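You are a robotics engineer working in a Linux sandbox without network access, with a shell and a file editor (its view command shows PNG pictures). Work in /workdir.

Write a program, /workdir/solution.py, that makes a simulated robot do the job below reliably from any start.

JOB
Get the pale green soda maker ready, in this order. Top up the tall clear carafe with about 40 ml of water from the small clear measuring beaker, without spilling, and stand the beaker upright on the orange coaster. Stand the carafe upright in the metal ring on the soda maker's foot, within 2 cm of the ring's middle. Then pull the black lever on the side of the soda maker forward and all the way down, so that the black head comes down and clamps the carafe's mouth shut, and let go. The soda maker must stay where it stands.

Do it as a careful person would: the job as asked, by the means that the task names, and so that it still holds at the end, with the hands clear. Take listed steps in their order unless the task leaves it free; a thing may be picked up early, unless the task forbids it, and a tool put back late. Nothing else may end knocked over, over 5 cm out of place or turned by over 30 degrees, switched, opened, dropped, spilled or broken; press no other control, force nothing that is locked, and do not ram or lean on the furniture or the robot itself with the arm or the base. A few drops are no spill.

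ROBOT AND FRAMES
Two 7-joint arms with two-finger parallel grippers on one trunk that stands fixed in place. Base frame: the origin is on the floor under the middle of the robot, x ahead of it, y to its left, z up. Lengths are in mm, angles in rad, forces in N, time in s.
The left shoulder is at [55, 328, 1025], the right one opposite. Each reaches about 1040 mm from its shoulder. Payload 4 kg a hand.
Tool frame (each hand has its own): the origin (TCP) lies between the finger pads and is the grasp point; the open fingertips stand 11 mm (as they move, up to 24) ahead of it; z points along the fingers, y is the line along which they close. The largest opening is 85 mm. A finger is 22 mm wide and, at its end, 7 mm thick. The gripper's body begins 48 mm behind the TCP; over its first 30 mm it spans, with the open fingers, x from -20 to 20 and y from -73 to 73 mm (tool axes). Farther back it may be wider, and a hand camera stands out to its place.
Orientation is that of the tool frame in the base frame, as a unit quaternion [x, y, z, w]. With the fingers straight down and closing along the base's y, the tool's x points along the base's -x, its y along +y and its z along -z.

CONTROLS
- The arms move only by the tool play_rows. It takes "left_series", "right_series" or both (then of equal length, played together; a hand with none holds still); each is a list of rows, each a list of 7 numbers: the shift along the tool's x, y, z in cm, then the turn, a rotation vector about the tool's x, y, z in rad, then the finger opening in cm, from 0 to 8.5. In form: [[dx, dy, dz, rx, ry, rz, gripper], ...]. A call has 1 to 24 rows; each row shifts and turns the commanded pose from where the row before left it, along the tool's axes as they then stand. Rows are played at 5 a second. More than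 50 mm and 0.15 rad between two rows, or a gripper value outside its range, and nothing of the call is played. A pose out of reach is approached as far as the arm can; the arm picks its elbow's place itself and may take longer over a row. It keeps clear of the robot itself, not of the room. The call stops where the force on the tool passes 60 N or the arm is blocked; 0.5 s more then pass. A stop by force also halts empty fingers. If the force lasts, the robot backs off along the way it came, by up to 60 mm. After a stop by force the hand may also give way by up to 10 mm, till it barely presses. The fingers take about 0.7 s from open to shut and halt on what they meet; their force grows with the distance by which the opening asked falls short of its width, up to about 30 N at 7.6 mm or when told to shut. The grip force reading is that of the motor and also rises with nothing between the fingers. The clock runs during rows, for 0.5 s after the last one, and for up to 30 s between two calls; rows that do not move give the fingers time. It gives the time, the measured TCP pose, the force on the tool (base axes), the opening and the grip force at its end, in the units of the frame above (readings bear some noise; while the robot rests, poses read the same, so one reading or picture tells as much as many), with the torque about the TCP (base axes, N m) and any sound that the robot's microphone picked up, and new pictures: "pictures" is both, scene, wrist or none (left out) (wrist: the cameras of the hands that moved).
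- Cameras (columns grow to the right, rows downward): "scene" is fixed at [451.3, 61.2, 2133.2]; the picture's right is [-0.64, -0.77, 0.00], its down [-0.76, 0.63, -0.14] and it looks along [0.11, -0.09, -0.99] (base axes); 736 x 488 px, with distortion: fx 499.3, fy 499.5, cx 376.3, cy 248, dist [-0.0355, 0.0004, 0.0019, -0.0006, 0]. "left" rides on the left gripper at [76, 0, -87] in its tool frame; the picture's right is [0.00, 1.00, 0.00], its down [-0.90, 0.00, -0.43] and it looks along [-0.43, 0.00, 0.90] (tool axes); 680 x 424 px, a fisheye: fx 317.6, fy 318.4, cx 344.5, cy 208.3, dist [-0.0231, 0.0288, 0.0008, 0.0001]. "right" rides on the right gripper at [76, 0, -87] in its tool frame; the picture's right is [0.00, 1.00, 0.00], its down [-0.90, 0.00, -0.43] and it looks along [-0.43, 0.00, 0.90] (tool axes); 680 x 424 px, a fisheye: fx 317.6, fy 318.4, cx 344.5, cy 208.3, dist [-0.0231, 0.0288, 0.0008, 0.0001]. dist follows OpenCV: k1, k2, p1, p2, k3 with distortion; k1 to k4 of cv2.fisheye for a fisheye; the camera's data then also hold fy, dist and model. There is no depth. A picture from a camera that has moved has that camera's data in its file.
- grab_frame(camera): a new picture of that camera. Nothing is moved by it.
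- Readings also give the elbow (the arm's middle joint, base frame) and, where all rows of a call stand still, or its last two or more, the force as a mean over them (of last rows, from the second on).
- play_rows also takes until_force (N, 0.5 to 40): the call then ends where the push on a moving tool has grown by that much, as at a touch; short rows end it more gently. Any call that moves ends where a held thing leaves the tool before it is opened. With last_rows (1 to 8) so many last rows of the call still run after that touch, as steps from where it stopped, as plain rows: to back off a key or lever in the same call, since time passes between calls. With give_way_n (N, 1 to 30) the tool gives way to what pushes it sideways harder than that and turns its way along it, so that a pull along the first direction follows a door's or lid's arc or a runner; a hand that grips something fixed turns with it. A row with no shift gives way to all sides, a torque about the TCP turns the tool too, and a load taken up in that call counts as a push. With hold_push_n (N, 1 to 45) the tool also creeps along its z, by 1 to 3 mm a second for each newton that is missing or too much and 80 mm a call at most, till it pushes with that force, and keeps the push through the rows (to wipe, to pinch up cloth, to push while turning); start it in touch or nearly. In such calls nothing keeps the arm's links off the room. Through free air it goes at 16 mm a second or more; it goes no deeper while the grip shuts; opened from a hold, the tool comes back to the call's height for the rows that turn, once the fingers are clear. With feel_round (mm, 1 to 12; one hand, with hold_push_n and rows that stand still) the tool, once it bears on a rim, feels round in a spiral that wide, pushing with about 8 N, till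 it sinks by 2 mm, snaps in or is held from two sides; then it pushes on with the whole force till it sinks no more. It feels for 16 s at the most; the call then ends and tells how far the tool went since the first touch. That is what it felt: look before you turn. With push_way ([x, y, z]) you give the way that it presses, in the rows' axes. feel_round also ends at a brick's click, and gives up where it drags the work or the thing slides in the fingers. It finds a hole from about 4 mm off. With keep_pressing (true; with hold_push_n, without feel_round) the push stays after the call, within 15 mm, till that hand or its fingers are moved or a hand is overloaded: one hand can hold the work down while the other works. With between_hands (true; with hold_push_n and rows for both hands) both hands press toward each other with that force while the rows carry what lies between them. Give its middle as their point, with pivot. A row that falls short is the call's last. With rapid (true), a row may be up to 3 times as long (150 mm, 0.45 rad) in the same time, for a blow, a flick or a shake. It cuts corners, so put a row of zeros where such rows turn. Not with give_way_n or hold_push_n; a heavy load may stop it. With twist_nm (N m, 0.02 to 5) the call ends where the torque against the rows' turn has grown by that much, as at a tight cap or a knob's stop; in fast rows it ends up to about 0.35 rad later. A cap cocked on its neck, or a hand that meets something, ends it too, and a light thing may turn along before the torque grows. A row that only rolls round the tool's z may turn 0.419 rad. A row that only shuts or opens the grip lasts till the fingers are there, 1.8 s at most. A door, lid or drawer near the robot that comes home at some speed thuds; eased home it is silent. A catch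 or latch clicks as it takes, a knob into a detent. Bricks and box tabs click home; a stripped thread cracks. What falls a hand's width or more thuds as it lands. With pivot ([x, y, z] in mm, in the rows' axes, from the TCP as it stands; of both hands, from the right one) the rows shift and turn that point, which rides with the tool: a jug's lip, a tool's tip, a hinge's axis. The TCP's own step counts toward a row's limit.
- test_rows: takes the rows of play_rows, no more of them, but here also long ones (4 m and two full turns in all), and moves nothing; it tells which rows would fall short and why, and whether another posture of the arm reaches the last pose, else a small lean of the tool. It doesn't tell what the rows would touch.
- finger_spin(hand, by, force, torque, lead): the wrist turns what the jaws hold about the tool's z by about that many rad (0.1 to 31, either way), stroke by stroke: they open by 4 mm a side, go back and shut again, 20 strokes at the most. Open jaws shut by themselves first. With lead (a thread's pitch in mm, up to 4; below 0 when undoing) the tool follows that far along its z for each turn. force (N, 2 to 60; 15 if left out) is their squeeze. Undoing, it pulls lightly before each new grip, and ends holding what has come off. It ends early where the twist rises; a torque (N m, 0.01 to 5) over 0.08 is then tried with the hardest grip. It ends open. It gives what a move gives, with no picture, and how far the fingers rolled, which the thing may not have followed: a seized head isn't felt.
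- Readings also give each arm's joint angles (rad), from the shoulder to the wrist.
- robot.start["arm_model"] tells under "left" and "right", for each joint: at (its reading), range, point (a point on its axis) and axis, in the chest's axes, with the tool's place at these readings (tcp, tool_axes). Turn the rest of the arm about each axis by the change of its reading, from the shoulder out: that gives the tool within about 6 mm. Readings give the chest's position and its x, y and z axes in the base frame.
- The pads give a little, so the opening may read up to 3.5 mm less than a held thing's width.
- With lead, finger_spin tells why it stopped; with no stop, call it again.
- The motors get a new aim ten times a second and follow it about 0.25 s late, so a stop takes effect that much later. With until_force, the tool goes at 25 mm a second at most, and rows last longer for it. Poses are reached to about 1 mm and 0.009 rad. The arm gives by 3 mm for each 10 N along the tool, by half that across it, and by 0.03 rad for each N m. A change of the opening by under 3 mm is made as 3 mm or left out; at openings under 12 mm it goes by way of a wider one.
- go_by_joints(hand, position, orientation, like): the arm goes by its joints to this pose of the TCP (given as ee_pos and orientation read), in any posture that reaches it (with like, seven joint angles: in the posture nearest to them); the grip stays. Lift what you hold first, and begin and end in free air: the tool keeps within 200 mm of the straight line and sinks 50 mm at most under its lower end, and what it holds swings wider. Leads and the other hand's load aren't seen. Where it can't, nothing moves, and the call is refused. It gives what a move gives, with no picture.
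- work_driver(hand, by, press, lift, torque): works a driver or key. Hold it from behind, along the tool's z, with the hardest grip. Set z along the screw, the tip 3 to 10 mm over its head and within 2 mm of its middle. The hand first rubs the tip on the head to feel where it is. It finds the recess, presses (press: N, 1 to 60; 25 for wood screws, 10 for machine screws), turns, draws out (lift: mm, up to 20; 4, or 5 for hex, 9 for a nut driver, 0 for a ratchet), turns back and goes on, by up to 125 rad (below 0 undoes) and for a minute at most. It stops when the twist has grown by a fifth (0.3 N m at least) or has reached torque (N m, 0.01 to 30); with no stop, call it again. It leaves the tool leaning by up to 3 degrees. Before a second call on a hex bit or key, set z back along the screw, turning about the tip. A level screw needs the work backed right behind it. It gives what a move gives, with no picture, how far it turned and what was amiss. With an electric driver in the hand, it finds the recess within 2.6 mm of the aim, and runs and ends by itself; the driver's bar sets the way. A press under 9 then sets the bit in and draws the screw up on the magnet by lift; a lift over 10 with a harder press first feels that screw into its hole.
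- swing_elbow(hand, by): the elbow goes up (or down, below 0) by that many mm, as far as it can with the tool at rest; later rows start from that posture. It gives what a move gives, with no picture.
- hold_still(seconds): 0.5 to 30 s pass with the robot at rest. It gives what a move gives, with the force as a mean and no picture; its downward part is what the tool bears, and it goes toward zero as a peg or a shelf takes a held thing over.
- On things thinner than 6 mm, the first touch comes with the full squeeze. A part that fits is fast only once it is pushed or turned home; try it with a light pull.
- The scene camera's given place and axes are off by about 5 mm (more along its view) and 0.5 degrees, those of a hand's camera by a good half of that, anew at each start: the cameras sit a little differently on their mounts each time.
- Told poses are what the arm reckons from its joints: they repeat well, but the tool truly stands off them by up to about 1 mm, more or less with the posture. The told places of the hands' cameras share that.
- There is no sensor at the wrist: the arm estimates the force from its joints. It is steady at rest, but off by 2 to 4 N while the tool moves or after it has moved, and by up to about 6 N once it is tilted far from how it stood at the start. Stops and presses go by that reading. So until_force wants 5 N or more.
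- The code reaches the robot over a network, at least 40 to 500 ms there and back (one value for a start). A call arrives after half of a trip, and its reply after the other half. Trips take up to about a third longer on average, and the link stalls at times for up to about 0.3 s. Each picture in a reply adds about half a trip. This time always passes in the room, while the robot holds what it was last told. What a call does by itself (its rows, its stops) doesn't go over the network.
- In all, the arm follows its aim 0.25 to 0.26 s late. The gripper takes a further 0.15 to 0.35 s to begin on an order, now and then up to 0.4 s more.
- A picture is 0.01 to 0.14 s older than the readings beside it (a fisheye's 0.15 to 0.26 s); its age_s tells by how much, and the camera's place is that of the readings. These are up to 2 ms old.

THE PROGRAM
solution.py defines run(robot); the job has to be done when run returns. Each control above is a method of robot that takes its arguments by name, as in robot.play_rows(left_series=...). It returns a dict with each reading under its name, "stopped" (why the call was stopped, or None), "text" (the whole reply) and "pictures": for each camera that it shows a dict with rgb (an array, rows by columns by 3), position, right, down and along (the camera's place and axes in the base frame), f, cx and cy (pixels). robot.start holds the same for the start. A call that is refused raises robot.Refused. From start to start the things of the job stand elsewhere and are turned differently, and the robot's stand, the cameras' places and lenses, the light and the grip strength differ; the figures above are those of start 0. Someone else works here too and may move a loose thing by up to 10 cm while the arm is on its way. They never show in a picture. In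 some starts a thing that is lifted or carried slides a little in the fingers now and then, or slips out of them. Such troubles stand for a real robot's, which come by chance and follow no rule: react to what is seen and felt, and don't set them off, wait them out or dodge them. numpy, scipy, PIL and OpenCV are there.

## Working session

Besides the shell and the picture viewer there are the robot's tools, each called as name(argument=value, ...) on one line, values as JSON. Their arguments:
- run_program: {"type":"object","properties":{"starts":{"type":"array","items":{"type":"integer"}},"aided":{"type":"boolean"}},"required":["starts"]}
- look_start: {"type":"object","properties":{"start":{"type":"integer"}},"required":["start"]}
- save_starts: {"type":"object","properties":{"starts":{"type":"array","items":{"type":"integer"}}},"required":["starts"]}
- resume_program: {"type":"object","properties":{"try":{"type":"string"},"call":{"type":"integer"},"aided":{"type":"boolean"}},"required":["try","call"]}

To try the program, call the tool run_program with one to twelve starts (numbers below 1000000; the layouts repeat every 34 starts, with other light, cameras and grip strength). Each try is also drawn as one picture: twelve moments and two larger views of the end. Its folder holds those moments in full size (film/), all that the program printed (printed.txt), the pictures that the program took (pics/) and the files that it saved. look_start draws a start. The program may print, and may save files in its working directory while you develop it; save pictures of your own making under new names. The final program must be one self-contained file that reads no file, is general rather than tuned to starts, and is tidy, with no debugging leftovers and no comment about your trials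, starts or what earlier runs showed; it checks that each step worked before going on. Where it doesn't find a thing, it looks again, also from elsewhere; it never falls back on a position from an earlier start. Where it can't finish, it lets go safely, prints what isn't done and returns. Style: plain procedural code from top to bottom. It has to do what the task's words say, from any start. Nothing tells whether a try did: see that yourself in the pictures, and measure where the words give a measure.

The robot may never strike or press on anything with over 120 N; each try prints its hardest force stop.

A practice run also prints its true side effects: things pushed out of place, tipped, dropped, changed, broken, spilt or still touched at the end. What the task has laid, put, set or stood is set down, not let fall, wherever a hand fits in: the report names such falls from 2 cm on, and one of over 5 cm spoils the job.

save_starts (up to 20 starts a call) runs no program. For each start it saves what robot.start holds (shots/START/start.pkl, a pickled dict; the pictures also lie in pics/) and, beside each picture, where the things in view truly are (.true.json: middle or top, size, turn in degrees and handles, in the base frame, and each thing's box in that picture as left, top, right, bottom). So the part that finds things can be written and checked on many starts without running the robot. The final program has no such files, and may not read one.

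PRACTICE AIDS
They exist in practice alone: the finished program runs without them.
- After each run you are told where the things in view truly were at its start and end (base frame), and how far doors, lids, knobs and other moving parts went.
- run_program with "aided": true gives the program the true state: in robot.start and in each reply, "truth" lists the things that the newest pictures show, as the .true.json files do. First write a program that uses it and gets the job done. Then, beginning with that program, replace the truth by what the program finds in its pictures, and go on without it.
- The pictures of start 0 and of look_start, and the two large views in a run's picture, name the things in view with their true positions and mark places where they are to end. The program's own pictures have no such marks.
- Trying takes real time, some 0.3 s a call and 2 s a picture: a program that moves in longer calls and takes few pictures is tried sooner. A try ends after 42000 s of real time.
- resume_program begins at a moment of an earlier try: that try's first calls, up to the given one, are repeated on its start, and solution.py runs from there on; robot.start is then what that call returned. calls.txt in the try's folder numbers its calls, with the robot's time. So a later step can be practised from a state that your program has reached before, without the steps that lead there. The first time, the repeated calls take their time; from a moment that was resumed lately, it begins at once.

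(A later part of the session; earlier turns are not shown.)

run_program(starts=[38,39,41,43,46,50])

```text
start 38: the program ran to its end; ended at 424 s after 228 calls; force stops 0; side effects: none; picture: runs/040_start38/film.png
truly, at the start (base frame, mm): small measuring beaker middle [640.0, 170.0, 945.0], turned 180.0 degrees; soda carafe middle [571.0, 57.0, 1007.0], turned -121.0 degrees; cork coaster middle [881.0, 130.0, 913.0], turned 147.0 degrees; soda maker stand top [805.0, -60.0, 926.0], turned -90.0 degrees; soda maker clamp lever middle [820.0, -114.0, 1268.0], turned to 0.1 degrees (shut 0.0, open 85.0); strawberry middle [600.0, -388.0, 929.0], turned -154.0 degrees; strawberry middle [631.0, -347.0, 929.0], turned 86.0 degrees; blue berry dish middle [630.0, -370.0, 921.0], turned 90.0 degrees; white milk pitcher middle [620.0, -150.0, 972.0], turned -90.0 degrees; strawberry middle [654.0, -380.0, 930.0], turned -29.0 degrees; yellow pasta dish middle [665.0, 320.0, 936.0], turned 90.0 degrees; pasta die ring middle [739.0, 320.0, 1035.0], turned to 60.0 degrees (shut 0.0, open 60.0); pasta maker start button middle [751.0, 275.0, 1123.0], slid to -0.0 (shut 0.0, open 3.0); blender speed dial middle [767.0, -370.0, 995.0], turned to 0.0 degrees (shut 0.0, open 120.0)
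truly, at the end (base frame, mm): small measuring beaker middle [900.0, 125.0, 951.0], turned -166.0 degrees; soda carafe middle [800.0, -60.0, 1023.0], turned -139.0 degrees; cork coaster middle [881.0, 130.0, 913.0], turned 147.0 degrees; soda maker clamp lever middle [780.0, -114.0, 1235.0], turned to 85.0 degrees (shut 0.0, open 85.0); white milk pitcher middle [620.0, -150.0, 972.0], turned -90.0 degrees; pasta maker start button middle [751.0, 275.0, 1123.0], slid to -0.0 (shut 0.0, open 3.0); pasta die ring middle [739.0, 320.0, 1035.0], turned to 60.0 degrees (shut 0.0, open 60.0); strawberry middle [600.0, -388.0, 929.0], turned -154.0 degrees; strawberry middle [631.0, -347.0, 929.0], turned 86.0 degrees; yellow pasta dish middle [665.0, 320.0, 936.0], turned 90.0 degrees; blue berry dish middle [630.0, -370.0, 921.0], turned 90.0 degrees; strawberry middle [654.0, -380.0, 930.0], turned -29.0 degrees
truly, parts that move: soda maker clamp lever turns from 0 (shut) to 85 (open) degrees: 0.1 at the start, 0.1 to 85 on the way, 85 at the end; pasta die ring turns from 0 (shut) to 60 (open) degrees: 60 at the start, 60 to 60 on the way, 60 at the end; pasta maker start button slides from 0 (shut) to 3 (open) mm: -0 at the start, -0 to -0 on the way, -0 at the end; blender speed dial turns from 0 (shut) to 120 (open) degrees: 0 at the start, 0 to 0 on the way, 0 at the end; soda maker head slides from 0 (shut) to 53 (open) mm: 0.2 at the start, 0.2 to 51.9 on the way, 51.9 at the end; soda maker gas button slides from 0 (shut) to 8 (open) mm: -0 at the start, -0 to -0 on the way, -0 at the end; pasta maker lid turns from 0 (shut) to 98 (open) degrees: -0 at the start, -0 to -0 on the way, -0 at the end; cutlery top drawer slides from 0 (shut) to 445 (open) mm: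 0 at the start, 0 to 0 on the way, 0 at the end
Done: about 40 ml added, beaker on the coaster, carafe clamped in the ring.

start 39: the program ran to its end; ended at 673 s after 330 calls; force stops 0; side effects: none; picture: runs/040_start39/film.png
truly, at the start (base frame, mm): small measuring beaker middle [461.0, 149.0, 945.0], turned 69.0 degrees; soda carafe middle [465.0, 32.0, 1007.0], turned 163.0 degrees; cork coaster middle [766.0, 99.0, 913.0], turned 44.0 degrees; soda maker stand top [705.0, -60.0, 926.0], turned -90.0 degrees; soda maker clamp lever middle [720.0, -114.0, 1268.0], turned to 0.1 degrees (shut 0.0, open 85.0); strawberry middle [500.0, -388.0, 929.0], turned -154.0 degrees; strawberry middle [531.0, -347.0, 929.0], turned 86.0 degrees; blue berry dish middle [530.0, -370.0, 921.0], turned 90.0 degrees; strawberry middle [554.0, -380.0, 930.0], turned -29.0 degrees; yellow pasta dish middle [565.0, 320.0, 936.0], turned 90.0 degrees; white milk pitcher middle [520.0, -150.0, 972.0], turned -90.0 degrees; pasta die ring middle [639.0, 320.0, 1035.0], turned to 60.0 degrees (shut 0.0, open 60.0); pasta maker start button middle [651.0, 275.0, 1123.0], slid to -0.0 (shut 0.0, open 3.0); blender speed dial middle [667.0, -370.0, 995.0], turned to 0.0 degrees (shut 0.0, open 120.0); blender jug middle [760.0, -395.0, 1163.0], turned -90.0 degrees; blender lid middle [760.0, -370.0, 1272.0], turned -90.0 degrees
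truly, at the end (base frame, mm): small measuring beaker middle [785.0, 98.0, 951.0], turned -179.0 degrees; soda carafe middle [704.0, -59.0, 1023.0], turned 139.0 degrees; cork coaster middle [766.0, 99.0, 913.0], turned 44.0 degrees; soda maker clamp lever middle [682.0, -113.0, 1235.0], turned to 85.0 degrees (shut 0.0, open 85.0); pasta maker start button middle [651.0, 275.0, 1123.0], slid to -0.0 (shut 0.0, open 3.0); white milk pitcher middle [520.0, -150.0, 972.0], turned -90.0 degrees; pasta die ring middle [639.0, 320.0, 1035.0], turned to 60.0 degrees (shut 0.0, open 60.0); yellow pasta dish middle [565.0, 320.0, 936.0], turned 90.0 degrees; strawberry middle [531.0, -347.0, 929.0], turned 86.0 degrees; strawberry middle [500.0, -388.0, 929.0], turned -154.0 degrees; soda maker head middle [703.0, -59.0, 1130.0], slid to 51.9 (shut 0.0, open 53.0); blue berry dish middle [530.0, -370.0, 921.0], turned 90.0 degrees; soda maker gas button middle [728.0, -60.0, 1274.0], slid to -0.0 (shut 0.0, open 8.0); strawberry middle [554.0, -380.0, 930.0], turned -29.0 degrees; blender speed dial middle [667.0, -370.0, 995.0], turned to 0.0 degrees (shut 0.0, open 120.0); blender lid middle [760.0, -370.0, 1272.0], turned -90.0 degrees
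truly, parts that move: soda maker clamp lever turns from 0 (shut) to 85 (open) degrees: 0.1 at the start, 0.1 to 85 on the way, 85 at the end; pasta die ring turns from 0 (shut) to 60 (open) degrees: 60 at the start, 60 to 60 on the way, 60 at the end; pasta maker start button slides from 0 (shut) to 3 (open) mm: -0 at the start, -0 to -0 on the way, -0 at the end; blender speed dial turns from 0 (shut) to 120 (open) degrees: 0 at the start, 0 to 0 on the way, 0 at the end; soda maker head slides from 0 (shut) to 53 (open) mm: 0.2 at the start, 0.2 to 51.9 on the way, 51.9 at the end; soda maker gas button slides from 0 (shut) to 8 (open) mm: -0 at the start, -0 to -0 on the way, -0 at the end; pasta maker lid turns from 0 (shut) to 98 (open) degrees: -0 at the start, -0 to -0 on the way, -0 at the end; blender drive turns from 0 (shut) to 180 (open) degrees: 0 at the start, 0 to 0 on the way, 0 at the end
Looking again, because the beaker slipped out of the fingers
Looking again, because the carafe slid in the fingers
Looking again, because the carafe has been moved
Done: about 41 ml added, beaker on the coaster, carafe clamped in the ring.

start 41: the program ran to its end; ended at 496 s after 264 calls; force stops 0; side effects: none; picture: runs/040_start41/film.png
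truly, at the start (base frame, mm): small measuring beaker middle [592.0, 231.0, 945.0], turned 14.0 degrees; soda carafe middle [555.0, 118.0, 1007.0], turned 159.0 degrees; cork coaster middle [830.0, 149.0, 913.0], turned -119.0 degrees; soda maker stand top [755.0, -10.0, 926.0], turned -90.0 degrees; soda maker clamp lever middle [770.0, -64.0, 1268.0], turned to 0.1 degrees (shut 0.0, open 85.0); strawberry middle [550.0, -338.0, 929.0], turned -154.0 degrees; strawberry middle [581.0, -297.0, 929.0], turned 86.0 degrees; blue berry dish middle [580.0, -320.0, 921.0], turned 90.0 degrees; strawberry middle [604.0, -330.0, 930.0], turned -29.0 degrees; yellow pasta dish middle [615.0, 370.0, 936.0], turned 90.0 degrees; pasta maker start button middle [701.0, 325.0, 1123.0], slid to -0.0 (shut 0.0, open 3.0); pasta die ring middle [689.0, 370.0, 1035.0], turned to 60.0 degrees (shut 0.0, open 60.0); white milk pitcher middle [570.0, -100.0, 972.0], turned -90.0 degrees; blender speed dial middle [717.0, -320.0, 995.0], turned to 0.0 degrees (shut 0.0, open 120.0); blender jug middle [810.0, -345.0, 1163.0], turned -90.0 degrees
truly, at the end (base frame, mm): small measuring beaker middle [810.0, 143.0, 951.0], turned 13.0 degrees; soda carafe middle [752.0, -11.0, 1023.0], turned 128.0 degrees; cork coaster middle [830.0, 149.0, 913.0], turned -119.0 degrees; soda maker clamp lever middle [732.0, -64.0, 1235.0], turned to 85.0 degrees (shut 0.0, open 85.0); pasta maker start button middle [701.0, 325.0, 1123.0], slid to -0.0 (shut 0.0, open 3.0); white milk pitcher middle [570.0, -100.0, 972.0], turned -90.0 degrees; strawberry middle [550.0, -338.0, 929.0], turned -154.0 degrees; pasta die ring middle [689.0, 370.0, 1035.0], turned to 60.0 degrees (shut 0.0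, open 60.0); strawberry middle [581.0, -297.0, 929.0], turned 86.0 degrees; blue berry dish middle [580.0, -320.0, 921.0], turned 90.0 degrees; yellow pasta dish middle [615.0, 370.0, 936.0], turned 90.0 degrees; strawberry middle [604.0, -330.0, 930.0], turned -29.0 degrees; blender speed dial middle [717.0, -320.0, 995.0], turned to 0.0 degrees (shut 0.0, open 120.0); blender lid middle [810.0, -320.0, 1272.0], turned -90.0 degrees; soda maker head middle [753.0, -10.0, 1130.0], slid to 51.9 (shut 0.0, open 53.0); blender jug middle [810.0, -345.0, 1163.0], turned -90.0 degrees
truly, parts that move: soda maker clamp lever turns from 0 (shut) to 85 (open) degrees: 0.1 at the start, 0.1 to 85 on the way, 85 at the end; pasta maker start button slides from 0 (shut) to 3 (open) mm: -0 at the start, -0 to -0 on the way, -0 at the end; pasta die ring turns from 0 (shut) to 60 (open) degrees: 60 at the start, 60 to 60 on the way, 60 at the end; blender speed dial turns from 0 (shut) to 120 (open) degrees: 0 at the start, 0 to 0 on the way, 0 at the end; soda maker head slides from 0 (shut) to 53 (open) mm: 0.2 at the start, 0.2 to 51.9 on the way, 51.9 at the end; soda maker gas button slides from 0 (shut) to 8 (open) mm: -0 at the start, -0 to -0 on the way, -0 at the end; pasta maker lid turns from 0 (shut) to 98 (open) degrees: -0 at the start, -0 to -0 on the way, -0 at the end; cutlery top drawer slides from 0 (shut) to 445 (open) mm: 0 at the start, 0 to 0 on the way, 0 at the end
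Done: about 36 ml added, beaker on the coaster, carafe clamped in the ring.

start 43: the program ran to its end; ended at 422 s after 219 calls; force stops 0; side effects: none; picture: runs/040_start43/film.png
truly, at the start (base frame, mm): small measuring beaker middle [516.0, 177.0, 945.0], turned -3.0 degrees; soda carafe middle [583.0, -9.0, 1007.0], turned 81.0 degrees; cork coaster middle [859.0, 135.0, 913.0], turned -168.0 degrees; soda maker clamp lever middle [770.0, -114.0, 1268.0], turned to 0.1 degrees (shut 0.0, open 85.0); strawberry middle [550.0, -388.0, 929.0], turned -154.0 degrees; strawberry middle [581.0, -347.0, 929.0], turned 86.0 degrees; blue berry dish middle [580.0, -370.0, 921.0], turned 90.0 degrees; strawberry middle [604.0, -380.0, 930.0], turned -29.0 degrees; white milk pitcher middle [570.0, -150.0, 972.0], turned -90.0 degrees; yellow pasta dish middle [615.0, 320.0, 936.0], turned 90.0 degrees; pasta die ring middle [689.0, 320.0, 1035.0], turned to 60.0 degrees (shut 0.0, open 60.0); pasta maker start button middle [701.0, 275.0, 1123.0], slid to -0.0 (shut 0.0, open 3.0); blender speed dial middle [717.0, -370.0, 995.0], turned to 0.0 degrees (shut 0.0, open 120.0); flour crock middle [610.0, 660.0, 965.0], turned -90.0 degrees; blender jug middle [810.0, -395.0, 1163.0], turned -90.0 degrees; blender drive middle [810.0, -370.0, 1056.0], turned to 0.0 degrees (shut 0.0, open 180.0)
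truly, at the end (base frame, mm): small measuring beaker middle [876.0, 134.0, 951.0], turned -154.0 degrees; soda carafe middle [753.0, -61.0, 1023.0], turned 68.0 degrees; cork coaster middle [859.0, 135.0, 913.0], turned -168.0 degrees; soda maker clamp lever middle [733.0, -114.0, 1235.0], turned to 84.9 degrees (shut 0.0, open 85.0); pasta maker start button middle [701.0, 275.0, 1123.0], slid to -0.0 (shut 0.0, open 3.0); white milk pitcher middle [570.0, -150.0, 972.0], turned -90.0 degrees; pasta die ring middle [689.0, 320.0, 1035.0], turned to 60.0 degrees (shut 0.0, open 60.0); yellow pasta dish middle [615.0, 320.0, 936.0], turned 90.0 degrees; strawberry middle [581.0, -347.0, 929.0], turned 86.0 degrees; strawberry middle [550.0, -388.0, 929.0], turned -154.0 degrees; blue berry dish middle [580.0, -370.0, 921.0], turned 90.0 degrees; strawberry middle [604.0, -380.0, 930.0], turned -29.0 degrees; soda maker head middle [754.0, -60.0, 1130.0], slid to 51.9 (shut 0.0, open 53.0); soda maker gas button middle [779.0, -60.0, 1274.0], slid to -0.0 (shut 0.0, open 8.0); blender speed dial middle [717.0, -370.0, 995.0], turned to 0.0 degrees (shut 0.0, open 120.0); blender lid middle [810.0, -370.0, 1272.0], turned -90.0 degrees
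truly, parts that move: soda maker clamp lever turns from 0 (shut) to 85 (open) degrees: 0.1 at the start, 0.1 to 84.9 on the way, 84.9 at the end; pasta die ring turns from 0 (shut) to 60 (open) degrees: 60 at the start, 60 to 60 on the way, 60 at the end; pasta maker start button slides from 0 (shut) to 3 (open) mm: -0 at the start, -0 to -0 on the way, -0 at the end; blender speed dial turns from 0 (shut) to 120 (open) degrees: 0 at the start, 0 to 0 on the way, 0 at the end; blender drive turns from 0 (shut) to 180 (open) degrees: 0 at the start, 0 to 0 on the way, 0 at the end; soda maker head slides from 0 (shut) to 53 (open) mm: 0.2 at the start, 0.2 to 51.9 on the way, 51.9 at the end; soda maker gas button slides from 0 (shut) to 8 (open) mm: -0 at the start, -0 to -0 on the way, -0 at the end; pasta maker lid turns from 0 (shut) to 98 (open) degrees: -0 at the start, -0 to -0 on the way, -0 at the end
Done: about 39 ml added, beaker on the coaster, carafe clamped in the ring.

start 46: the program ran to its end; ended at 507 s after 236 calls; force stops 0; side effects: none; picture: runs/040_start46/film.png
truly, at the start (base frame, mm): small measuring beaker middle [585.0, -33.0, 945.0], turned 174.0 degrees; soda carafe middle [533.0, 88.0, 1007.0], turned -45.0 degrees; cork coaster middle [758.0, 91.0, 913.0], turned 29.0 degrees; soda maker stand top [755.0, -60.0, 926.0], turned -90.0 degrees; soda maker clamp lever middle [770.0, -114.0, 1268.0], turned to 0.1 degrees (shut 0.0, open 85.0); strawberry middle [550.0, -388.0, 929.0], turned -154.0 degrees; strawberry middle [581.0, -347.0, 929.0], turned 86.0 degrees; blue berry dish middle [580.0, -370.0, 921.0], turned 90.0 degrees; strawberry middle [604.0, -380.0, 930.0], turned -29.0 degrees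; white milk pitcher middle [570.0, -150.0, 972.0], turned -90.0 degrees; yellow pasta dish middle [615.0, 320.0, 936.0], turned 90.0 degrees; pasta die ring middle [689.0, 320.0, 1035.0], turned to 60.0 degrees (shut 0.0, open 60.0); pasta maker start button middle [701.0, 275.0, 1123.0], slid to -0.0 (shut 0.0, open 3.0); blender speed dial middle [717.0, -370.0, 995.0], turned to 0.0 degrees (shut 0.0, open 120.0); flour crock middle [610.0, 660.0, 965.0], turned -90.0 degrees; blender jug middle [810.0, -395.0, 1163.0], turned -90.0 degrees
truly, at the end (base frame, mm): small measuring beaker middle [779.0, 91.0, 951.0], turned -180.0 degrees; soda carafe middle [751.0, -59.0, 1023.0], turned -76.0 degrees; cork coaster middle [758.0, 91.0, 913.0], turned 29.0 degrees; soda maker clamp lever middle [731.0, -113.0, 1235.0], turned to 85.0 degrees (shut 0.0, open 85.0); pasta maker start button middle [701.0, 275.0, 1123.0], slid to -0.0 (shut 0.0, open 3.0); white milk pitcher middle [570.0, -150.0, 972.0], turned -90.0 degrees; pasta die ring middle [689.0, 320.0, 1035.0], turned to 60.0 degrees (shut 0.0, open 60.0); yellow pasta dish middle [615.0, 320.0, 936.0], turned 90.0 degrees; strawberry middle [581.0, -347.0, 929.0], turned 86.0 degrees; strawberry middle [550.0, -388.0, 929.0], turned -154.0 degrees; blue berry dish middle [580.0, -370.0, 921.0], turned 90.0 degrees; strawberry middle [604.0, -380.0, 930.0], turned -29.0 degrees; soda maker head middle [752.0, -60.0, 1130.0], slid to 51.9 (shut 0.0, open 53.0); soda maker gas button middle [777.0, -60.0, 1274.0], slid to -0.0 (shut 0.0, open 8.0); blender speed dial middle [717.0, -370.0, 995.0], turned to 0.0 degrees (shut 0.0, open 120.0); blender lid middle [810.0, -370.0, 1272.0], turned -90.0 degrees
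truly, parts that move: soda maker clamp lever turns from 0 (shut) to 85 (open) degrees: 0.1 at the start, 0.1 to 85 on the way, 85 at the end; pasta die ring turns from 0 (shut) to 60 (open) degrees: 60 at the start, 60 to 60 on the way, 60 at the end; pasta maker start button slides from 0 (shut) to 3 (open) mm: -0 at the start, -0 to -0 on the way, -0 at the end; blender speed dial turns from 0 (shut) to 120 (open) degrees: 0 at the start, 0 to 0 on the way, 0 at the end; soda maker head slides from 0 (shut) to 53 (open) mm: 0.2 at the start, 0.2 to 51.9 on the way, 51.9 at the end; soda maker gas button slides from 0 (shut) to 8 (open) mm: -0 at the start, -0 to -0 on the way, -0 at the end; pasta maker lid turns from 0 (shut) to 98 (open) degrees: -0 at the start, -0 to -0 on the way, -0 at the end; food tub top drawer slides from 0 (shut) to 445 (open) mm: 0 at the start, 0 to 0 on the way, 0 at the end
Done: about 40 ml added, beaker on the coaster, carafe clamped in the ring.

start 50: the program ran to its end; ended at 639 s after 309 calls; force stops 0; side effects: none; picture: runs/040_start50/film.png
truly, at the start (base frame, mm): small measuring beaker middle [640.0, 170.0, 945.0], turned 180.0 degrees; soda carafe middle [626.0, 80.0, 1007.0], turned -8.0 degrees; cork coaster middle [828.0, 112.0, 913.0], turned 63.0 degrees; soda maker stand top [805.0, -60.0, 926.0], turned -90.0 degrees; soda maker clamp lever middle [820.0, -114.0, 1268.0], turned to 0.1 degrees (shut 0.0, open 85.0); strawberry middle [600.0, -388.0, 929.0], turned -154.0 degrees; strawberry middle [631.0, -347.0, 929.0], turned 86.0 degrees; blue berry dish middle [630.0, -370.0, 921.0], turned 90.0 degrees; white milk pitcher middle [620.0, -150.0, 972.0], turned -90.0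 degrees; strawberry middle [654.0, -380.0, 930.0], turned -29.0 degrees; yellow pasta dish middle [665.0, 320.0, 936.0], turned 90.0 degrees; pasta die ring middle [739.0, 320.0, 1035.0], turned to 60.0 degrees (shut 0.0, open 60.0); pasta maker start button middle [751.0, 275.0, 1123.0], slid to -0.0 (shut 0.0, open 3.0); blender speed dial middle [767.0, -370.0, 995.0], turned to 0.0 degrees (shut 0.0, open 120.0)
truly, at the end (base frame, mm): small measuring beaker middle [848.0, 109.0, 951.0], turned 172.0 degrees; soda carafe middle [804.0, -60.0, 1023.0], turned -25.0 degrees; cork coaster middle [828.0, 112.0, 913.0], turned 63.0 degrees; soda maker clamp lever middle [784.0, -114.0, 1235.0], turned to 85.0 degrees (shut 0.0, open 85.0); white milk pitcher middle [620.0, -150.0, 972.0], turned -90.0 degrees; pasta maker start button middle [751.0, 275.0, 1123.0], slid to -0.0 (shut 0.0, open 3.0); pasta die ring middle [739.0, 320.0, 1035.0], turned to 60.0 degrees (shut 0.0, open 60.0); strawberry middle [600.0, -388.0, 929.0], turned -154.0 degrees; strawberry middle [631.0, -347.0, 929.0], turned 86.0 degrees; yellow pasta dish middle [665.0, 320.0, 936.0], turned 90.0 degrees; blue berry dish middle [630.0, -370.0, 921.0], turned 90.0 degrees; strawberry middle [654.0, -380.0, 930.0], turned -29.0 degrees
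truly, parts that move: soda maker clamp lever turns from 0 (shut) to 85 (open) degrees: 0.1 at the start, 0.1 to 85 on the way, 85 at the end; pasta die ring turns from 0 (shut) to 60 (open) degrees: 60 at the start, 60 to 60 on the way, 60 at the end; pasta maker start button slides from 0 (shut) to 3 (open) mm: -0 at the start, -0 to -0 on the way, -0 at the end; blender speed dial turns from 0 (shut) to 120 (open) degrees: 0 at the start, 0 to 0 on the way, 0 at the end; soda maker head slides from 0 (shut) to 53 (open) mm: 0.2 at the start, 0.2 to 51.9 on the way, 51.9 at the end; soda maker gas button slides from 0 (shut) to 8 (open) mm: -0 at the start, -0 to -0 on the way, -0 at the end; pasta maker lid turns from 0 (shut) to 98 (open) degrees: -0 at the start, -0 to -0 on the way, -0 at the end; cutlery top drawer slides from 0 (shut) to 445 (open) mm: 0 at the start, 0 to 0 on the way, 0 at the end
Done: about 39 ml added, beaker on the coaster, carafe clamped in the ring.
```

```bash
cd /workdir; export OMP_NUM_THREADS=1 OPENBLAS_NUM_THREADS=1; cat gv.py; python gv.py 40
```

```text
"""Montage of the gauge pictures of a final-build run. gv.py RUN"""
from vt import *
import json
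ims=[]
for d in sorted(glob.glob('runs/%03d_start*'%int(sys.argv[1])),key=lambda d:int(d.split('start')[1])):
    G=[]
    for f in sorted(glob.glob(d+'/pics/*_right.json'),key=lambda f:int(f.split('/')[-1].split('_')[0])):
        j=json.load(open(f))
        if np.linalg.norm(np.subtract(j['position'],[340,70,1225]))<6: G.append((f,j))
    for k in range(1,len(G),3):
        f,j=G[k]; v=SimpleNamespace(lens=j,pose=frame(j['position'],np.transpose([j['right'],j['down'],j['along']])),rgb=np.float32(cv2.imread(f[:-4]+'png')[...,::-1]),n='%s.%d'%(d.split('start')[1],k//3))
        ims.append(draw(v,[],[470,210,1205],(58,72),2))
mont(ims,8,'v/a.png')
```

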